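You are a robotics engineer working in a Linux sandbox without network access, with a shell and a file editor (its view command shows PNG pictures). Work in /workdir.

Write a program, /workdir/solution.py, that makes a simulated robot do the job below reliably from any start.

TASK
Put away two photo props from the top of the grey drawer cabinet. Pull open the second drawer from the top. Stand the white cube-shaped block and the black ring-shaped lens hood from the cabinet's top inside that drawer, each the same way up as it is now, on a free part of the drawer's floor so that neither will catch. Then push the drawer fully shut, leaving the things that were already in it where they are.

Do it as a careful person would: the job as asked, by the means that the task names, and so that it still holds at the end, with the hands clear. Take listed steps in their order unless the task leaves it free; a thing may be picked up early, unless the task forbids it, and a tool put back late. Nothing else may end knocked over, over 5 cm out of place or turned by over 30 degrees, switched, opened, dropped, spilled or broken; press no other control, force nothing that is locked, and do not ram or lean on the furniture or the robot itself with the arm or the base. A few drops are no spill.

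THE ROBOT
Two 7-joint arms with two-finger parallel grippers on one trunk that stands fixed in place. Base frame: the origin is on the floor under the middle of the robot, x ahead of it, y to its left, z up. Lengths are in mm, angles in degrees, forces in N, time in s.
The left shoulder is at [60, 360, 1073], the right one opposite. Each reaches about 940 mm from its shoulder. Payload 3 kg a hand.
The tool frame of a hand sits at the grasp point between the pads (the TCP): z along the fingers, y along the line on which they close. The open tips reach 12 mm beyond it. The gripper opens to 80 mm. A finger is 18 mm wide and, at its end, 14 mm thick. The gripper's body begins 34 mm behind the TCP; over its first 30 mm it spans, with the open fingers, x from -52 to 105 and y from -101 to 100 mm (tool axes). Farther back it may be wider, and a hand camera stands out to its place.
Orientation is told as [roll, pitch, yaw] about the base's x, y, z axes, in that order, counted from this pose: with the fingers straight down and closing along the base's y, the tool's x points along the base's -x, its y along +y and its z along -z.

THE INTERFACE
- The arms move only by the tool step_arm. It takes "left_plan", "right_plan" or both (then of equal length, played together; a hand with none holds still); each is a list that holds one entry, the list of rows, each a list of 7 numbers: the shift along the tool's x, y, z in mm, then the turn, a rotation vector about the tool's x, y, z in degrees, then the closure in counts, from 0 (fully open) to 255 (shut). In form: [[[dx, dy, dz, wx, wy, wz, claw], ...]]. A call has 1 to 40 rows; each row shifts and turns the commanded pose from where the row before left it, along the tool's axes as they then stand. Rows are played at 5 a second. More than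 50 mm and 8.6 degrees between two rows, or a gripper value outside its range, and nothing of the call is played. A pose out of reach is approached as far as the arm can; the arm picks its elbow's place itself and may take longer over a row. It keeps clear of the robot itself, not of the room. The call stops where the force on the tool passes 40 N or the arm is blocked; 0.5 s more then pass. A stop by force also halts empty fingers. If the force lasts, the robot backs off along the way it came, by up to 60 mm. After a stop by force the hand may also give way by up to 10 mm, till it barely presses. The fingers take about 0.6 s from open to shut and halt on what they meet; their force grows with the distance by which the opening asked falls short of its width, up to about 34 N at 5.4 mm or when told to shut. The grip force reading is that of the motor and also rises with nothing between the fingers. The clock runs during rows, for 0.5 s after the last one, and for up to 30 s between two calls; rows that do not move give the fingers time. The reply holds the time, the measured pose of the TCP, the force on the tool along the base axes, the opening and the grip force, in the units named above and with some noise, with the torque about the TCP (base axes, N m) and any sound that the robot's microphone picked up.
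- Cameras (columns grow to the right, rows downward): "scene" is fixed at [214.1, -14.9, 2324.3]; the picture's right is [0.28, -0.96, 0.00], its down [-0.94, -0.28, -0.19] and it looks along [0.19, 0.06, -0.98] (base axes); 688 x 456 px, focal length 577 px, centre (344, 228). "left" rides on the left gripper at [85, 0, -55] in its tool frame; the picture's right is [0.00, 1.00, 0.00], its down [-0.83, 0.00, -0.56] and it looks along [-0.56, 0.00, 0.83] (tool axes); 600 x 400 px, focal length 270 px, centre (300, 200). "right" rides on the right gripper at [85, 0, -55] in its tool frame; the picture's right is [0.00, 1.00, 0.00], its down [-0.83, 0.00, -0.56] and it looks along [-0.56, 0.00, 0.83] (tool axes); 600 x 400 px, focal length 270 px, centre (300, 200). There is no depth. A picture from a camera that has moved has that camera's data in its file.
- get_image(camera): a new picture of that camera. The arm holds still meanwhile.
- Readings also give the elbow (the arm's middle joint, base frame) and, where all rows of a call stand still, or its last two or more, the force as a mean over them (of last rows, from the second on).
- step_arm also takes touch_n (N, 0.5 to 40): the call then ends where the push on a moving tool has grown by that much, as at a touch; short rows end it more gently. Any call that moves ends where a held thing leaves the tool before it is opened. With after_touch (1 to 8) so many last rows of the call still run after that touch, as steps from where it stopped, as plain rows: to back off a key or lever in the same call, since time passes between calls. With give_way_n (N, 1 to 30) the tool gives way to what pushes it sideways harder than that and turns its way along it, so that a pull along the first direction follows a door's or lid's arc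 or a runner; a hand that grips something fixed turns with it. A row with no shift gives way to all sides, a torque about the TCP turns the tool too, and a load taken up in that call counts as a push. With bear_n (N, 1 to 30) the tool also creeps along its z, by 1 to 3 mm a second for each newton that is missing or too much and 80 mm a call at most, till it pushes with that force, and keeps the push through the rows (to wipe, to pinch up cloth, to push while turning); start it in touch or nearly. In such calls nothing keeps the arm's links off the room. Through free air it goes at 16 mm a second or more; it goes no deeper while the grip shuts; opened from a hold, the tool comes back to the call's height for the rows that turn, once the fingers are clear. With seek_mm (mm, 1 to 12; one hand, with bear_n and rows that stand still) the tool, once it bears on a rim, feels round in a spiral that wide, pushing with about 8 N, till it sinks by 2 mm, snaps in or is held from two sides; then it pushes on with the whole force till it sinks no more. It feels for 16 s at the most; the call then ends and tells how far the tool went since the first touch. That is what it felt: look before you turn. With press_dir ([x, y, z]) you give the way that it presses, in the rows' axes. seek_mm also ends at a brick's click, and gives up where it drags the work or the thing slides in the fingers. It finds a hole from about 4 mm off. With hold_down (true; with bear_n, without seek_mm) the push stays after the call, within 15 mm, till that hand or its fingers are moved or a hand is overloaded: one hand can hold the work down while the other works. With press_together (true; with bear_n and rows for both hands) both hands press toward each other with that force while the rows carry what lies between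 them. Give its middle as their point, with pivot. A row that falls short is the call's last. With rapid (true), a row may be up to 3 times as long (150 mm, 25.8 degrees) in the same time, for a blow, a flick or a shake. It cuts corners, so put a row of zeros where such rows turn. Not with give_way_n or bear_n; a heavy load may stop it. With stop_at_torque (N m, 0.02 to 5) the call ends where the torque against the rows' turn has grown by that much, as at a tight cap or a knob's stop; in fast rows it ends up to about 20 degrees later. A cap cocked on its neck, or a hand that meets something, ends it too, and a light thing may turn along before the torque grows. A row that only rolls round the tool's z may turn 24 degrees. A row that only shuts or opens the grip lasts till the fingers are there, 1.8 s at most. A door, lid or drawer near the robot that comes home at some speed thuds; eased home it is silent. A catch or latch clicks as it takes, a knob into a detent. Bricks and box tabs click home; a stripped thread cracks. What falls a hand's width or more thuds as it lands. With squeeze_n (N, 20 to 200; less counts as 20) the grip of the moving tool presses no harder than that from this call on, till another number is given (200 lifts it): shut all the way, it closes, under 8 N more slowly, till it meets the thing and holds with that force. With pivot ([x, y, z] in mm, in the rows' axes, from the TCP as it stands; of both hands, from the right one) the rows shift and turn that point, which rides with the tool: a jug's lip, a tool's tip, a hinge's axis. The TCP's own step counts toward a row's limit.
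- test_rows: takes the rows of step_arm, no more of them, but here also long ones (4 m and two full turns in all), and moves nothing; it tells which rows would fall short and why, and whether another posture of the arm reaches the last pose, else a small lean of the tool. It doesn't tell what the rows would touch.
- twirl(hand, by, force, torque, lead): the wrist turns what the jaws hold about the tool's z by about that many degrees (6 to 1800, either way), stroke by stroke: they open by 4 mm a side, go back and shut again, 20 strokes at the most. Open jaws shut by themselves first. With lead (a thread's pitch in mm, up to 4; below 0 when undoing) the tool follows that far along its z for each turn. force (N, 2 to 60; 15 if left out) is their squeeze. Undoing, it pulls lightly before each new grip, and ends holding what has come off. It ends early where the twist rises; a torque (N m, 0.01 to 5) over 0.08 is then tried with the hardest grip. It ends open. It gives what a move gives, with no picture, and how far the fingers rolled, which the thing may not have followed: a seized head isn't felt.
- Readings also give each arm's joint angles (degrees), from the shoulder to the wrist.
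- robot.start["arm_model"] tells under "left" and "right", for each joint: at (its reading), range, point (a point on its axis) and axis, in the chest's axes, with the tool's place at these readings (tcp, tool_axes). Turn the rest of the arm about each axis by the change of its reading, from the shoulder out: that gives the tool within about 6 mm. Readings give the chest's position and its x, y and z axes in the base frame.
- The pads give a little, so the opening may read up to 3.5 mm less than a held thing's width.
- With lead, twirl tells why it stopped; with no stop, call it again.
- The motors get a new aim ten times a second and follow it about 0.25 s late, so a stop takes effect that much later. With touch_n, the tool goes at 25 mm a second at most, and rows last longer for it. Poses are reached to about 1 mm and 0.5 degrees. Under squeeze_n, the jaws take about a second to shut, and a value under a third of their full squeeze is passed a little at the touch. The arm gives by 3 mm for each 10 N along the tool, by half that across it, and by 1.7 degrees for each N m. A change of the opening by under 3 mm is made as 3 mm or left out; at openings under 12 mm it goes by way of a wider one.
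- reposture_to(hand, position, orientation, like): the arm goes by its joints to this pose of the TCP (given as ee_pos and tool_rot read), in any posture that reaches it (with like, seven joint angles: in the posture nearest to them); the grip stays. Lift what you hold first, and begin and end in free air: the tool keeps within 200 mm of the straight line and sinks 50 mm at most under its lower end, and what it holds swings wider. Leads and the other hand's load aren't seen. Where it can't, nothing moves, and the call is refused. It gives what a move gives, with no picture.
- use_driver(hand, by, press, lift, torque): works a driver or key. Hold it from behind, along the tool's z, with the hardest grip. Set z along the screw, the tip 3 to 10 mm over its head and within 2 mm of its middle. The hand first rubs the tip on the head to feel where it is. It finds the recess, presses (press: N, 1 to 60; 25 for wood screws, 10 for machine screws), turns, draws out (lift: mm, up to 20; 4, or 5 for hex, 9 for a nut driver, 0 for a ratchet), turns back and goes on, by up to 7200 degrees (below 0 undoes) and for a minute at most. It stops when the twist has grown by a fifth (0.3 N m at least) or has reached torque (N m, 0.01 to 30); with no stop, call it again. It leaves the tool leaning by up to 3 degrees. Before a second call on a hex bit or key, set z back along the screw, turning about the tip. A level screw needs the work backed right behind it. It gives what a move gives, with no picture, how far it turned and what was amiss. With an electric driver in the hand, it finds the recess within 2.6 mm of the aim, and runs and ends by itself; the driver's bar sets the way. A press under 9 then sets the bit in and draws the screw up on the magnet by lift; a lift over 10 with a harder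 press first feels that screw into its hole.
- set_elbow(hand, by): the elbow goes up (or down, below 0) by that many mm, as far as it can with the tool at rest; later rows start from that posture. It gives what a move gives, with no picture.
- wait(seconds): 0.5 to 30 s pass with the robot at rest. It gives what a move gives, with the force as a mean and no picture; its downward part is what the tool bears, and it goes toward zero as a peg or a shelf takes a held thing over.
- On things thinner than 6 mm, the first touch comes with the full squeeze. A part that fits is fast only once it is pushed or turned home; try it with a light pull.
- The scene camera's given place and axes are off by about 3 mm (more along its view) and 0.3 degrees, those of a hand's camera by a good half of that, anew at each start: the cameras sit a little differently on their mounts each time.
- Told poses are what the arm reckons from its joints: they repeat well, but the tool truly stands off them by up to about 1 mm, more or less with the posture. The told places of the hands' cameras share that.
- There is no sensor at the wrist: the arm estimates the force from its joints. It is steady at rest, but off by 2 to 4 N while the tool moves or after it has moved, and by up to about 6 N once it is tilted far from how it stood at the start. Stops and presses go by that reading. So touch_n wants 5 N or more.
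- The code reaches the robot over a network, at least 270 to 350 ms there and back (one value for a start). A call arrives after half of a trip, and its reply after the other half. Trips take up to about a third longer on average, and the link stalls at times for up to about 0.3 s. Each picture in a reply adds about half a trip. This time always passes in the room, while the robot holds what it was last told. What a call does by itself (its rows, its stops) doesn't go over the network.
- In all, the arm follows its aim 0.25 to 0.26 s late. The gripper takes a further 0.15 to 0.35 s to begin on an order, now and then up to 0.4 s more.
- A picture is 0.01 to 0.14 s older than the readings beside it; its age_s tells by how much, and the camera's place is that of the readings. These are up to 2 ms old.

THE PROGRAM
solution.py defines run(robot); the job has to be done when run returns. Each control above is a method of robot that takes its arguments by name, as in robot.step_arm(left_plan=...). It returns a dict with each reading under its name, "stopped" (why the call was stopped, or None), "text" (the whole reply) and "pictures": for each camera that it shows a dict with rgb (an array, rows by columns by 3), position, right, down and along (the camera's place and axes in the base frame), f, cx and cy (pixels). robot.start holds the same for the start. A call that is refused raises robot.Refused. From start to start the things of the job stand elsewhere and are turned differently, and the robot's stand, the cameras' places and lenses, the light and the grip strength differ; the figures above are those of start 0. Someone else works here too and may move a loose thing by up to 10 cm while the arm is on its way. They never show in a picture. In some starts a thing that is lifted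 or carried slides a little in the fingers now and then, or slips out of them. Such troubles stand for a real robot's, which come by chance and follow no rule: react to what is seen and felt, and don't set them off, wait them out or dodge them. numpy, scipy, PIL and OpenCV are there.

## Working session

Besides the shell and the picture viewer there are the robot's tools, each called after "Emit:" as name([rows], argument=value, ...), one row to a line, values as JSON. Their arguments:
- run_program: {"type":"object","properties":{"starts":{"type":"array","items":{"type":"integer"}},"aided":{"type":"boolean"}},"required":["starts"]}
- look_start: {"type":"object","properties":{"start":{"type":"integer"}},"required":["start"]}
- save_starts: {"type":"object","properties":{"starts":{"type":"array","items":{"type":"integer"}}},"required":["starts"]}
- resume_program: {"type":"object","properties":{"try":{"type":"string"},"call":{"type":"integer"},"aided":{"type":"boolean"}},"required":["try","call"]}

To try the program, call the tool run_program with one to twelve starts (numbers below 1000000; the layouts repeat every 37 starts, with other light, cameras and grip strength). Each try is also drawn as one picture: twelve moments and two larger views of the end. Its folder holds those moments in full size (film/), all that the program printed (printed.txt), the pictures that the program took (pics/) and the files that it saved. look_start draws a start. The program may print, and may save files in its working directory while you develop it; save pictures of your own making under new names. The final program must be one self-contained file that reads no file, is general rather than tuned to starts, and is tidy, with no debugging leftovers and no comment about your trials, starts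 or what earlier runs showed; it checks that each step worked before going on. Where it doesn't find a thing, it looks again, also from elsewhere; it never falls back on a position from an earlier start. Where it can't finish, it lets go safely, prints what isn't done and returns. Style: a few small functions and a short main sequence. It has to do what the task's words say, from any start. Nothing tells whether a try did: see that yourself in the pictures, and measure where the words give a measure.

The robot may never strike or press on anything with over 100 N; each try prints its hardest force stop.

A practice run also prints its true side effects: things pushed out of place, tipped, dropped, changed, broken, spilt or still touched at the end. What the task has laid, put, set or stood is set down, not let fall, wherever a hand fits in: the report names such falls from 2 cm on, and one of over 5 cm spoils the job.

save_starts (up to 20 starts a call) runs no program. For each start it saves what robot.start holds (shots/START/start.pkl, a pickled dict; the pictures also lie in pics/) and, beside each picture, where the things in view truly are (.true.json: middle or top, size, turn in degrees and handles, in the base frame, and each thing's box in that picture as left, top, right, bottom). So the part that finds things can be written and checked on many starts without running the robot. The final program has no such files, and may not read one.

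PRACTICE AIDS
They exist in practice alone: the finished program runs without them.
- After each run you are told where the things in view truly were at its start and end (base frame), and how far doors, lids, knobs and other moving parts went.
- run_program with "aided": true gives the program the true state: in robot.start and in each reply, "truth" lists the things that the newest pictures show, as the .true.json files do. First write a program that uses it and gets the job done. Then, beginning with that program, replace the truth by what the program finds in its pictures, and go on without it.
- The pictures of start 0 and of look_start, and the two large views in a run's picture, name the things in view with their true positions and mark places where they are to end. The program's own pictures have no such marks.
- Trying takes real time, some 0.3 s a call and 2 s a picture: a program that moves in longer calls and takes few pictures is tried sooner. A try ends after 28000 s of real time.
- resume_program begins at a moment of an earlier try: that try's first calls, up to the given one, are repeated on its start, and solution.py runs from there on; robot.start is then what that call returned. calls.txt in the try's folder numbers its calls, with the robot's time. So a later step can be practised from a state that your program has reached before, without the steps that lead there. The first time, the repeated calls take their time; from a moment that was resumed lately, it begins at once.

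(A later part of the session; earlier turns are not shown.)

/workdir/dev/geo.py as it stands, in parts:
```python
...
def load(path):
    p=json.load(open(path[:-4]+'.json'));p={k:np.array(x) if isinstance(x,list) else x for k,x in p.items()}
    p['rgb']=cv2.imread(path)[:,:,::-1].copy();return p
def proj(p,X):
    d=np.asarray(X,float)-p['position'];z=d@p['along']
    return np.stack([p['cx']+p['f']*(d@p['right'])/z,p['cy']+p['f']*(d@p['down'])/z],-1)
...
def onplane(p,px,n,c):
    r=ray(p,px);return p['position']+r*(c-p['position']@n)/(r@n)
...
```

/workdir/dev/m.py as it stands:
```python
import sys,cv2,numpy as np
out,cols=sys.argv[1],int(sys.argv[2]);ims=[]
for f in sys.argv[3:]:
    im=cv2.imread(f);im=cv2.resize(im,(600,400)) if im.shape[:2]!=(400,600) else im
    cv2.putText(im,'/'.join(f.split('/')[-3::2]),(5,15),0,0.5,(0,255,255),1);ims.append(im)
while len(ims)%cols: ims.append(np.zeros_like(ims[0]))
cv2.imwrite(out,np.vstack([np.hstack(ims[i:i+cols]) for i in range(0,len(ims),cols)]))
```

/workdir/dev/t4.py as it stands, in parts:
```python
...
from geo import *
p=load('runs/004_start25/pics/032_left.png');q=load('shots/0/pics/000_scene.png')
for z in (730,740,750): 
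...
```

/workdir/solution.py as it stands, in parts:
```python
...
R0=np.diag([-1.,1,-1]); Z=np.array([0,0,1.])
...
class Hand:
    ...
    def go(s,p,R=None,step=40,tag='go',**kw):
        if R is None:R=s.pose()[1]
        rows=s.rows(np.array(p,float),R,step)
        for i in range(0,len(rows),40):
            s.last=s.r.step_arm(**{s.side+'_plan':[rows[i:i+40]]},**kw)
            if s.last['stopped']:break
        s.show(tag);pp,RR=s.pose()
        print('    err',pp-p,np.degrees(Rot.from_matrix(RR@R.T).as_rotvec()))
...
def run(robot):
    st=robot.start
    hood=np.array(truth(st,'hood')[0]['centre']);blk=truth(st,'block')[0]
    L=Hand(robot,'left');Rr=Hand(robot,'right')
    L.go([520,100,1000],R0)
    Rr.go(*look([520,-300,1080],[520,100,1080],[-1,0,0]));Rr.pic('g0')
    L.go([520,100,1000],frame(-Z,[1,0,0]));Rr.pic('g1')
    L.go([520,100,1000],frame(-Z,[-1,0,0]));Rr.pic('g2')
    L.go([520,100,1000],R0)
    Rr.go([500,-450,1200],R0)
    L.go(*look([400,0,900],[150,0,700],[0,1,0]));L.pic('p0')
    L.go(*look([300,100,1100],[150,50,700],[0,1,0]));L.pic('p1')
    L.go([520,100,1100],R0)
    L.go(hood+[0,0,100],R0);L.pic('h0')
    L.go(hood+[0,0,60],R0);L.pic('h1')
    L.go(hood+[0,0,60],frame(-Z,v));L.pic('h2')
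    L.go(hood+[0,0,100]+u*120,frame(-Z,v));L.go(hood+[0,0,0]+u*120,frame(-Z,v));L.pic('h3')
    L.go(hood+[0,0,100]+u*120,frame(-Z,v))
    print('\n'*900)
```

View /workdir/dev/o.png

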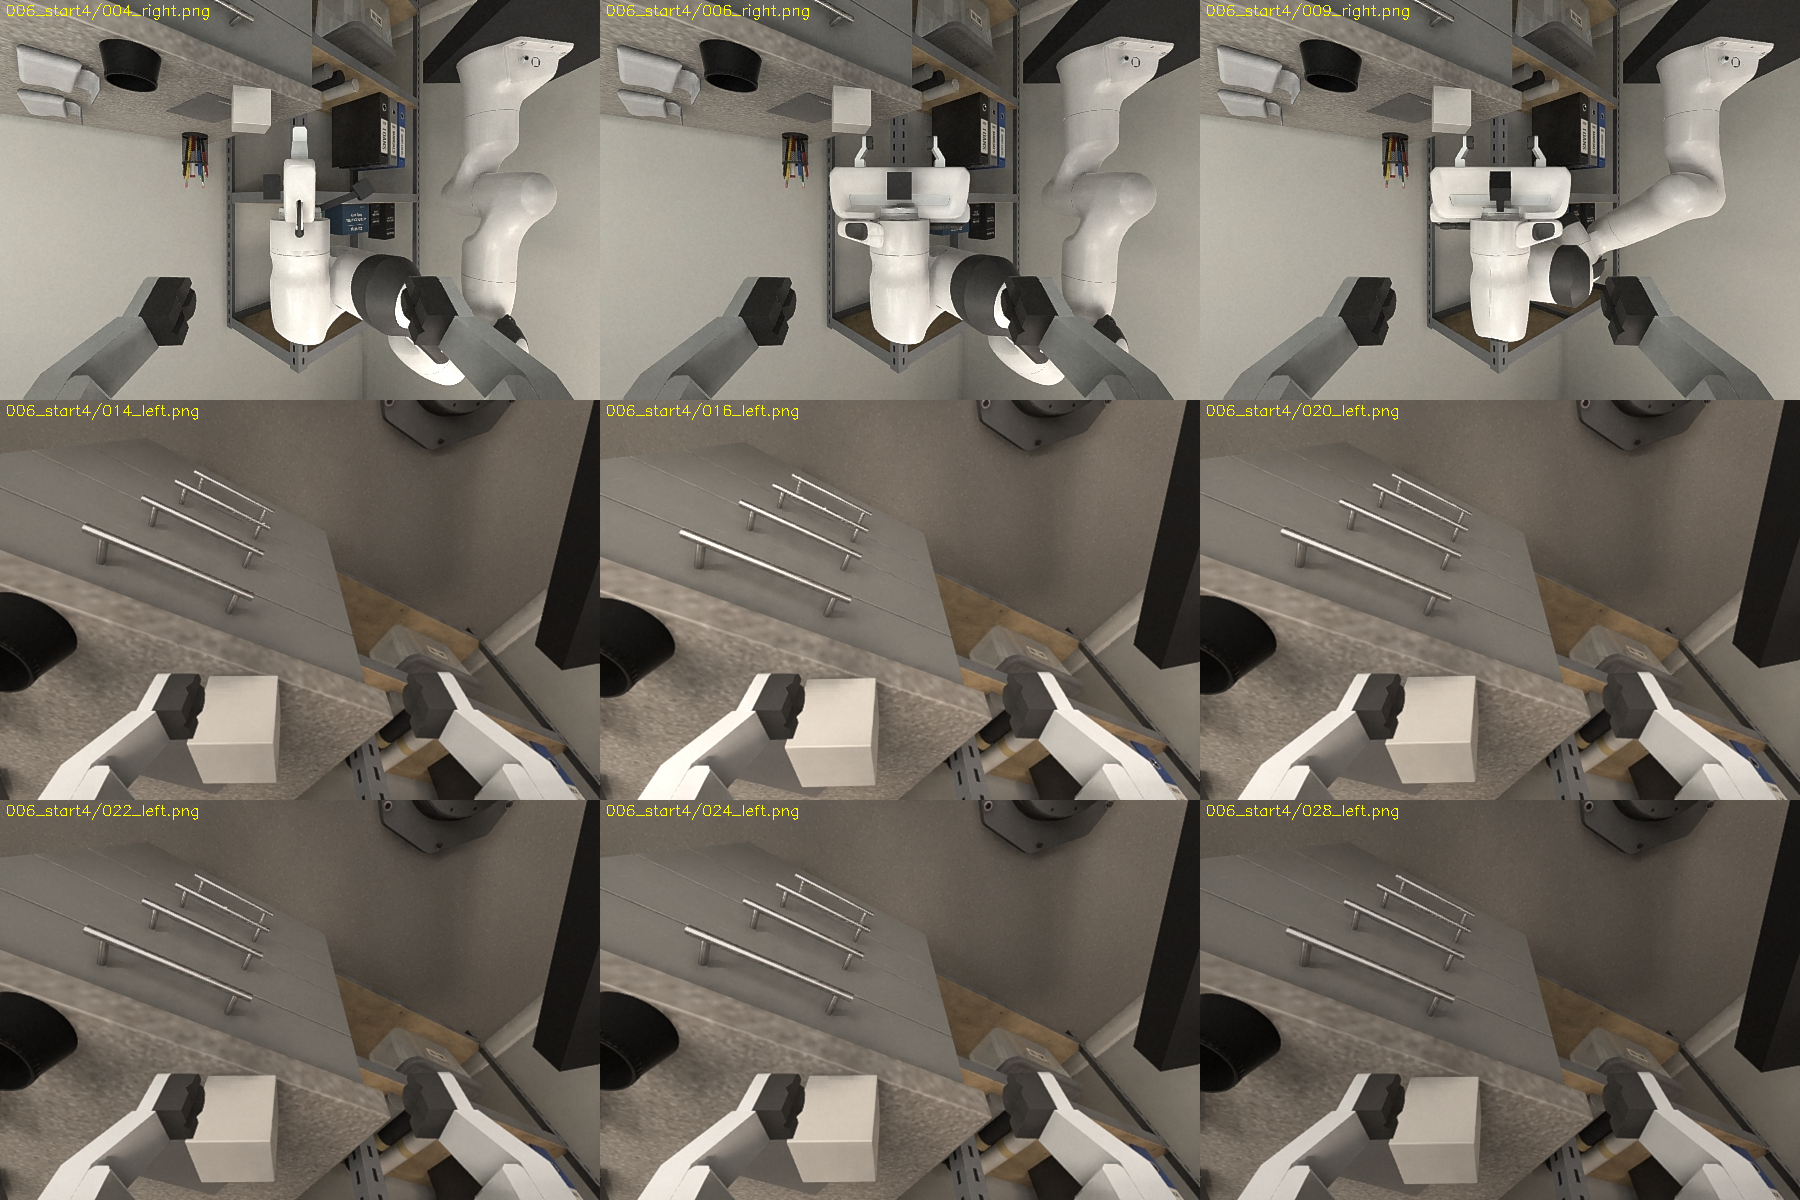

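```bash
cd /workdir; cat > dev/t5.py <<'E'
import sys;sys.path.insert(0,'dev')
from geo import *
out=[]
for n in ('004','006'):
    p=load(f'runs/006_start4/pics/{n}_right.png')
    xs,zs=np.meshgrid(np.arange(-170,170,.5),np.arange(330,-40,-.5))
    X=np.stack([520+xs,100+0*xs,1000+zs],-1);px=proj(p,X).astype(np.float32)
    im=cv2.remap(p['rgb'][:,:,::-1].copy(),px[...,0],px[...,1],cv2.INTER_CUBIC)
    im=(255*(im/255)**.7).astype(np.uint8)
    for x in range(-150,170,50): cv2.line(im,((x+170)*2,0),((x+170)*2,740),(0,255,0),1);cv2.putText(im,str(x),((x+170)*2,735),0,.45,(0,0,255),1)
    for z in range(0,330,50): cv2.line(im,(0,(330-z)*2),(680,(330-z)*2),(0,255,0),1);cv2.putText(im,str(z),(0,(330-z)*2),0,.45,(0,0,255),1)
    out.append(im)
cv2.imwrite('dev/o.png',np.hstack(out))
a=load('runs/006_start4/pics/004_right.png');b=load('runs/006_start4/pics/014_left.png');c=load('runs/004_start25/pics/032_left.png')
print('plate far top corner',onplane(a,(424,83),Z,740),onplane(b,(535,255),Z,680),onplane(b,(563,267),Z,740))
E
python3 dev/t5.py; python3 - <<'E'
s=open('/workdir/solution.py').read()
i=s.index("    L.go([520,100,1000],R0)\n    Rr.go(*look");j=s.index("    Rr.go([500,-450,1200],R0)")
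open('/workdir/solution.py','w').write((s[:i]+s[j:]).replace("print('\\n'*900)","print(' \\n'*900)"))
E
```

```text
plate far top corner [162.5 484.8 740. ] [162.4 516.9 680. ] [164.4 482.6 740. ]
```

View /workdir/dev/o.png

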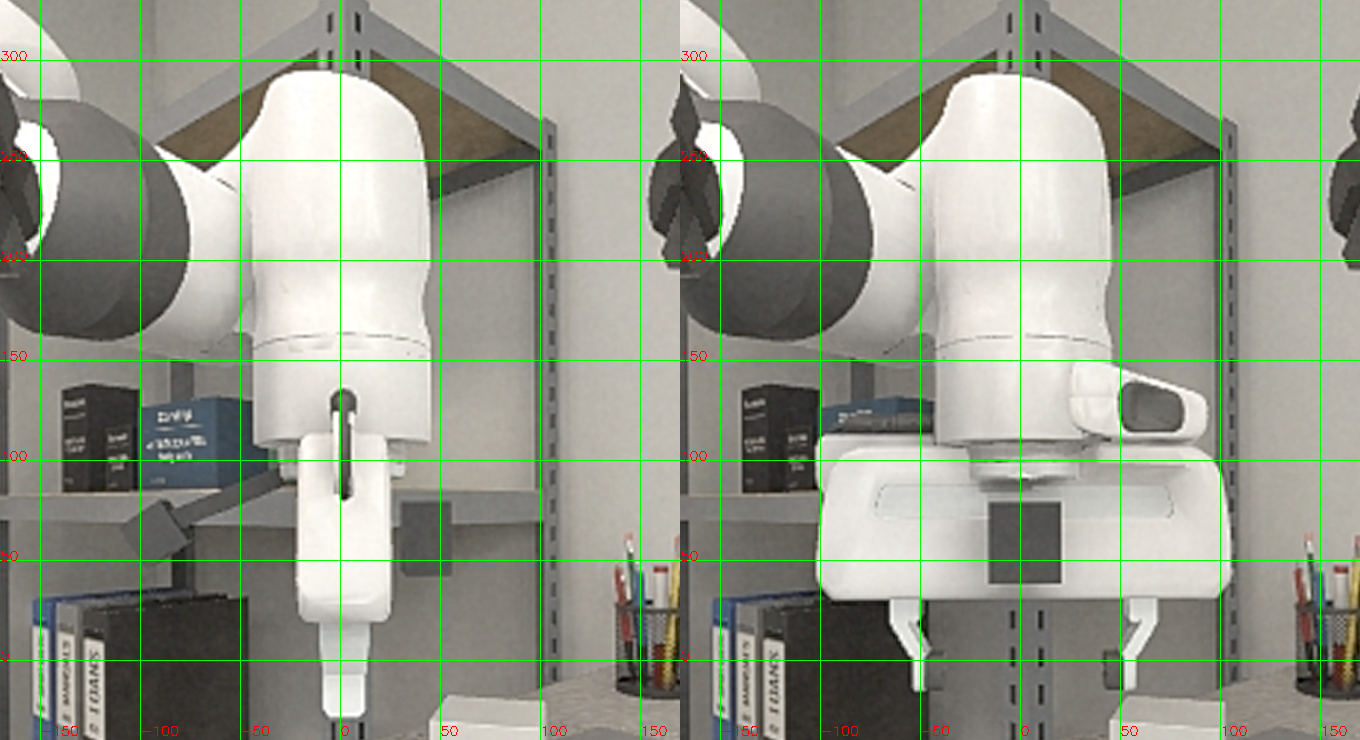

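Emit:
run_program(starts=[4], aided=true)

```text
start 4: the program ran to its end; ended at 25 s after 16 calls; force stops 0; side effects: none; picture: runs/007_start4/film.png
truly, at the start (base frame, mm): second gear cabinet drawer middle [841.0, 275.0, 609.0], slid to 0.0 (shut 0.0, open 445.0); square display block middle [620.0, 238.0, 905.0], turned 73.0 degrees; fifty-five millimetre lens hood middle [764.0, 91.0, 891.0], turned -82.0 degrees; grey card middle [732.0, 336.0, 871.0], turned -51.0 degrees
truly, at the end (base frame, mm): second gear cabinet drawer middle [841.0, 275.0, 609.0], slid to 0.0 (shut 0.0, open 445.0); square display block middle [620.0, 238.0, 905.0], turned 73.0 degrees; fifty-five millimetre lens hood middle [764.0, 91.0, 891.0], turned -82.0 degrees; short spare divider middle [907.0, 134.0, 887.0], turned 52.0 degrees; grey card middle [732.0, 336.0, 871.0], turned -51.0 degrees; top gear cabinet drawer middle [841.0, 275.0, 744.0], slid to 0.0 (shut 0.0, open 445.0)
truly, parts that move: second gear cabinet drawer slides from 0 (shut) to 445 (open) mm: 0 at the start, 0 to 0 on the way, 0 at the end; top gear cabinet drawer slides from 0 (shut) to 445 (open) mm: 0 at the start, 0 to 0 on the way, 0 at the end
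0.7, 951.7] [0.0, 0.2, 45.2] F [1.5, -0.8, 1.4] gap 80.0 0.0 q [17.7, 45.0, 4.8, 68.9, -3.5, 66.3, 67.7] stop None []
    err [ 0.3 -0.3  0.7] [-0.1  0.1  0.2]
go t 21.1 [678.2, 6.2, 990.6] [-0.2, -0.2, 45.0] F [1.3, -1.7, 2.6] gap 80.0 0.1 q [24.8, 33.4, 6.5, 82.8, -4.1, 63.7, 77.0] stop None []
    err [-0.9  0.1 -0.4] [-0.  -0.3 -0. ]
go t 22.6 [679.3, 5.7, 891.2] [0.0, -0.1, 45.0] F [-0.1, -2.7, 0.8] gap 80.0 0.0 q [25.2, 40.5, 5.7, 86.1, -4.7, 53.5, 77.4] stop None []
    err [ 0.2 -0.4  0.2] [ 0.1 -0.1  0. ]
go t 24.5 [679.0, 6.7, 990.5] [0.0, -0.1, 45.0] F [1.0, -1.8, 2.0] gap 80.0 0.0 q [25.2, 33.6, 6.0, 82.4, -3.7, 64.2, 76.8] stop None []
    err [-0.1  0.6 -0.5] [ 0.1 -0.1  0. ]
```

```bash
cd /workdir; python3 dev/m.py dev/o2.png 3 $(ls runs/007_start4/pics/0*.png | grep -v /000); python3 - <<'E'
import cv2,numpy as np
im=cv2.imread('/workdir/dev/o2.png');cv2.imwrite('/workdir/dev/o2.png',(255*(im/255)**.6).astype(np.uint8))
E
```

```text
(no output)
```

View /workdir/dev/o2.png

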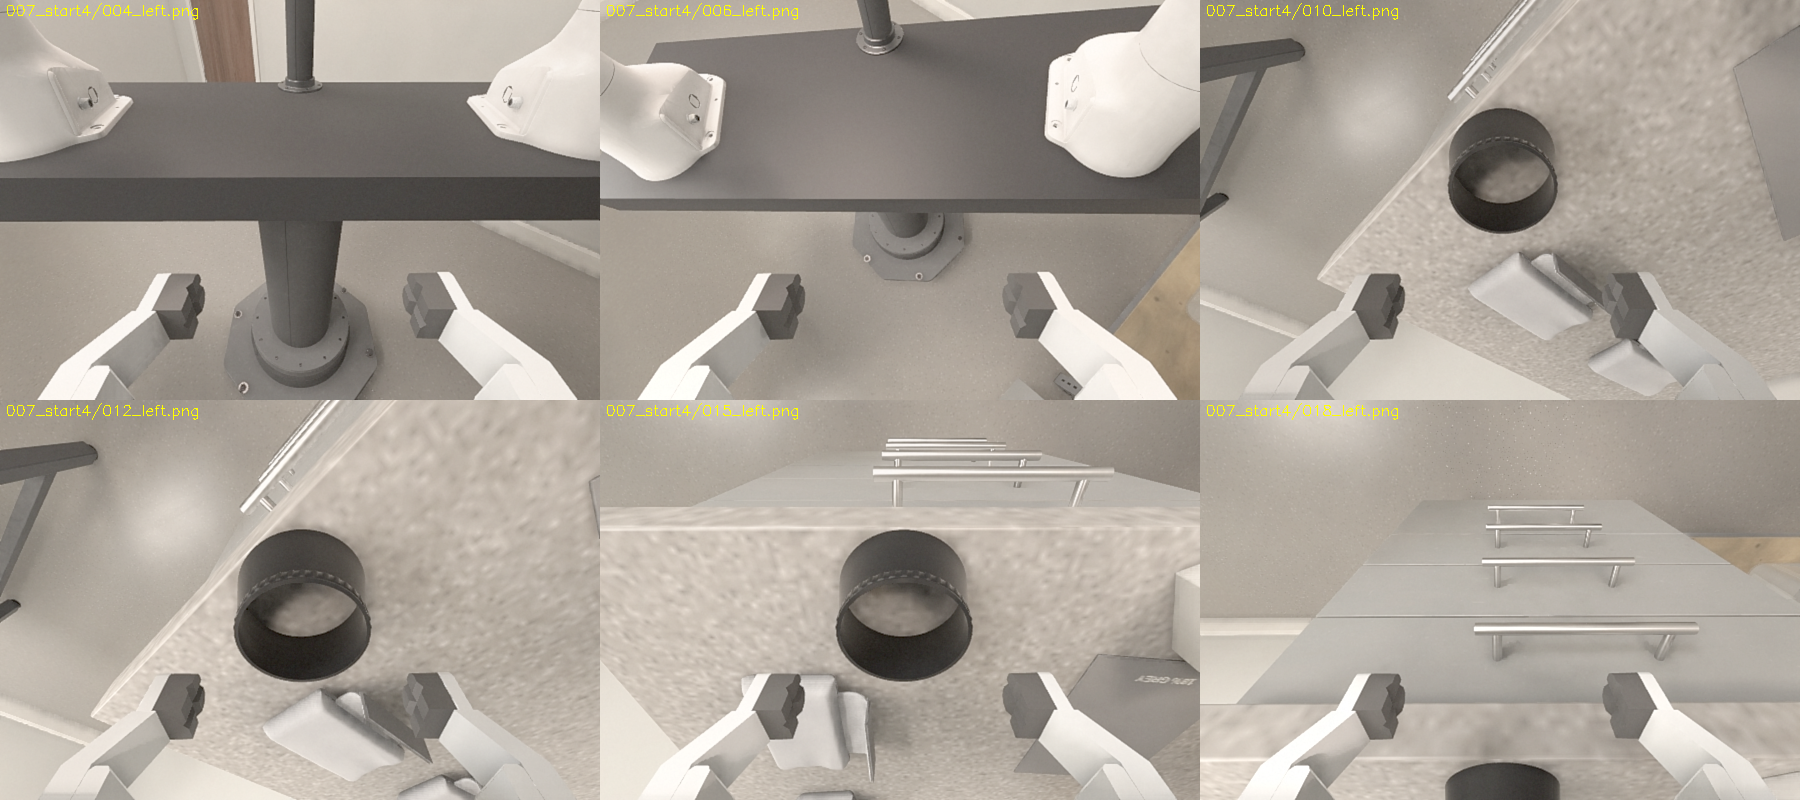

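```bash
cd /workdir; cat > dev/t6.py <<'E'
import sys;sys.path.insert(0,'dev')
from geo import *
D='runs/007_start4/pics/'
a=load(D+'004_left.png');b=load(D+'006_left.png')
for z in (735,740,745): print(z,onplane(a,(300,177),Z,z),onplane(b,(300,198.5),Z,z))
print(onplane(a,(300,221),np.array([1,0,0]),160))
out=[]
for n,p in (('a',load(D+'012_left.png')),('b',load(D+'015_left.png'))):
  row=[]
  for z in (912,870):
    xs,ys=np.meshgrid(np.arange(-55,55,.25),np.arange(55,-55,-.25))
    X=np.stack([764+xs,91+ys,z+0*xs],-1);px=proj(p,X).astype(np.float32)
    im=cv2.remap(p['rgb'][:,:,::-1].copy(),px[...,0],px[...,1],cv2.INTER_CUBIC)
    im=(255*(im/255)**.45).astype(np.uint8)
    for r in ((25,30) if z>900 else (35,40)): cv2.circle(im,(220,220),r*4,(0,255,0),1)
    row.append(im)
  out+=row
cv2.imwrite('dev/o.png',np.hstack(out))
E
python3 dev/t6.py
```

```text
735 [152.4  -0.2 735. ] [160.7  52.7 735. ]
740 [159.9  -0.2 740. ] [162.7  53.3 740. ]
745 [167.3  -0.2 745. ] [164.6  54.  745. ]
[160.   -0.2 675.9]
```

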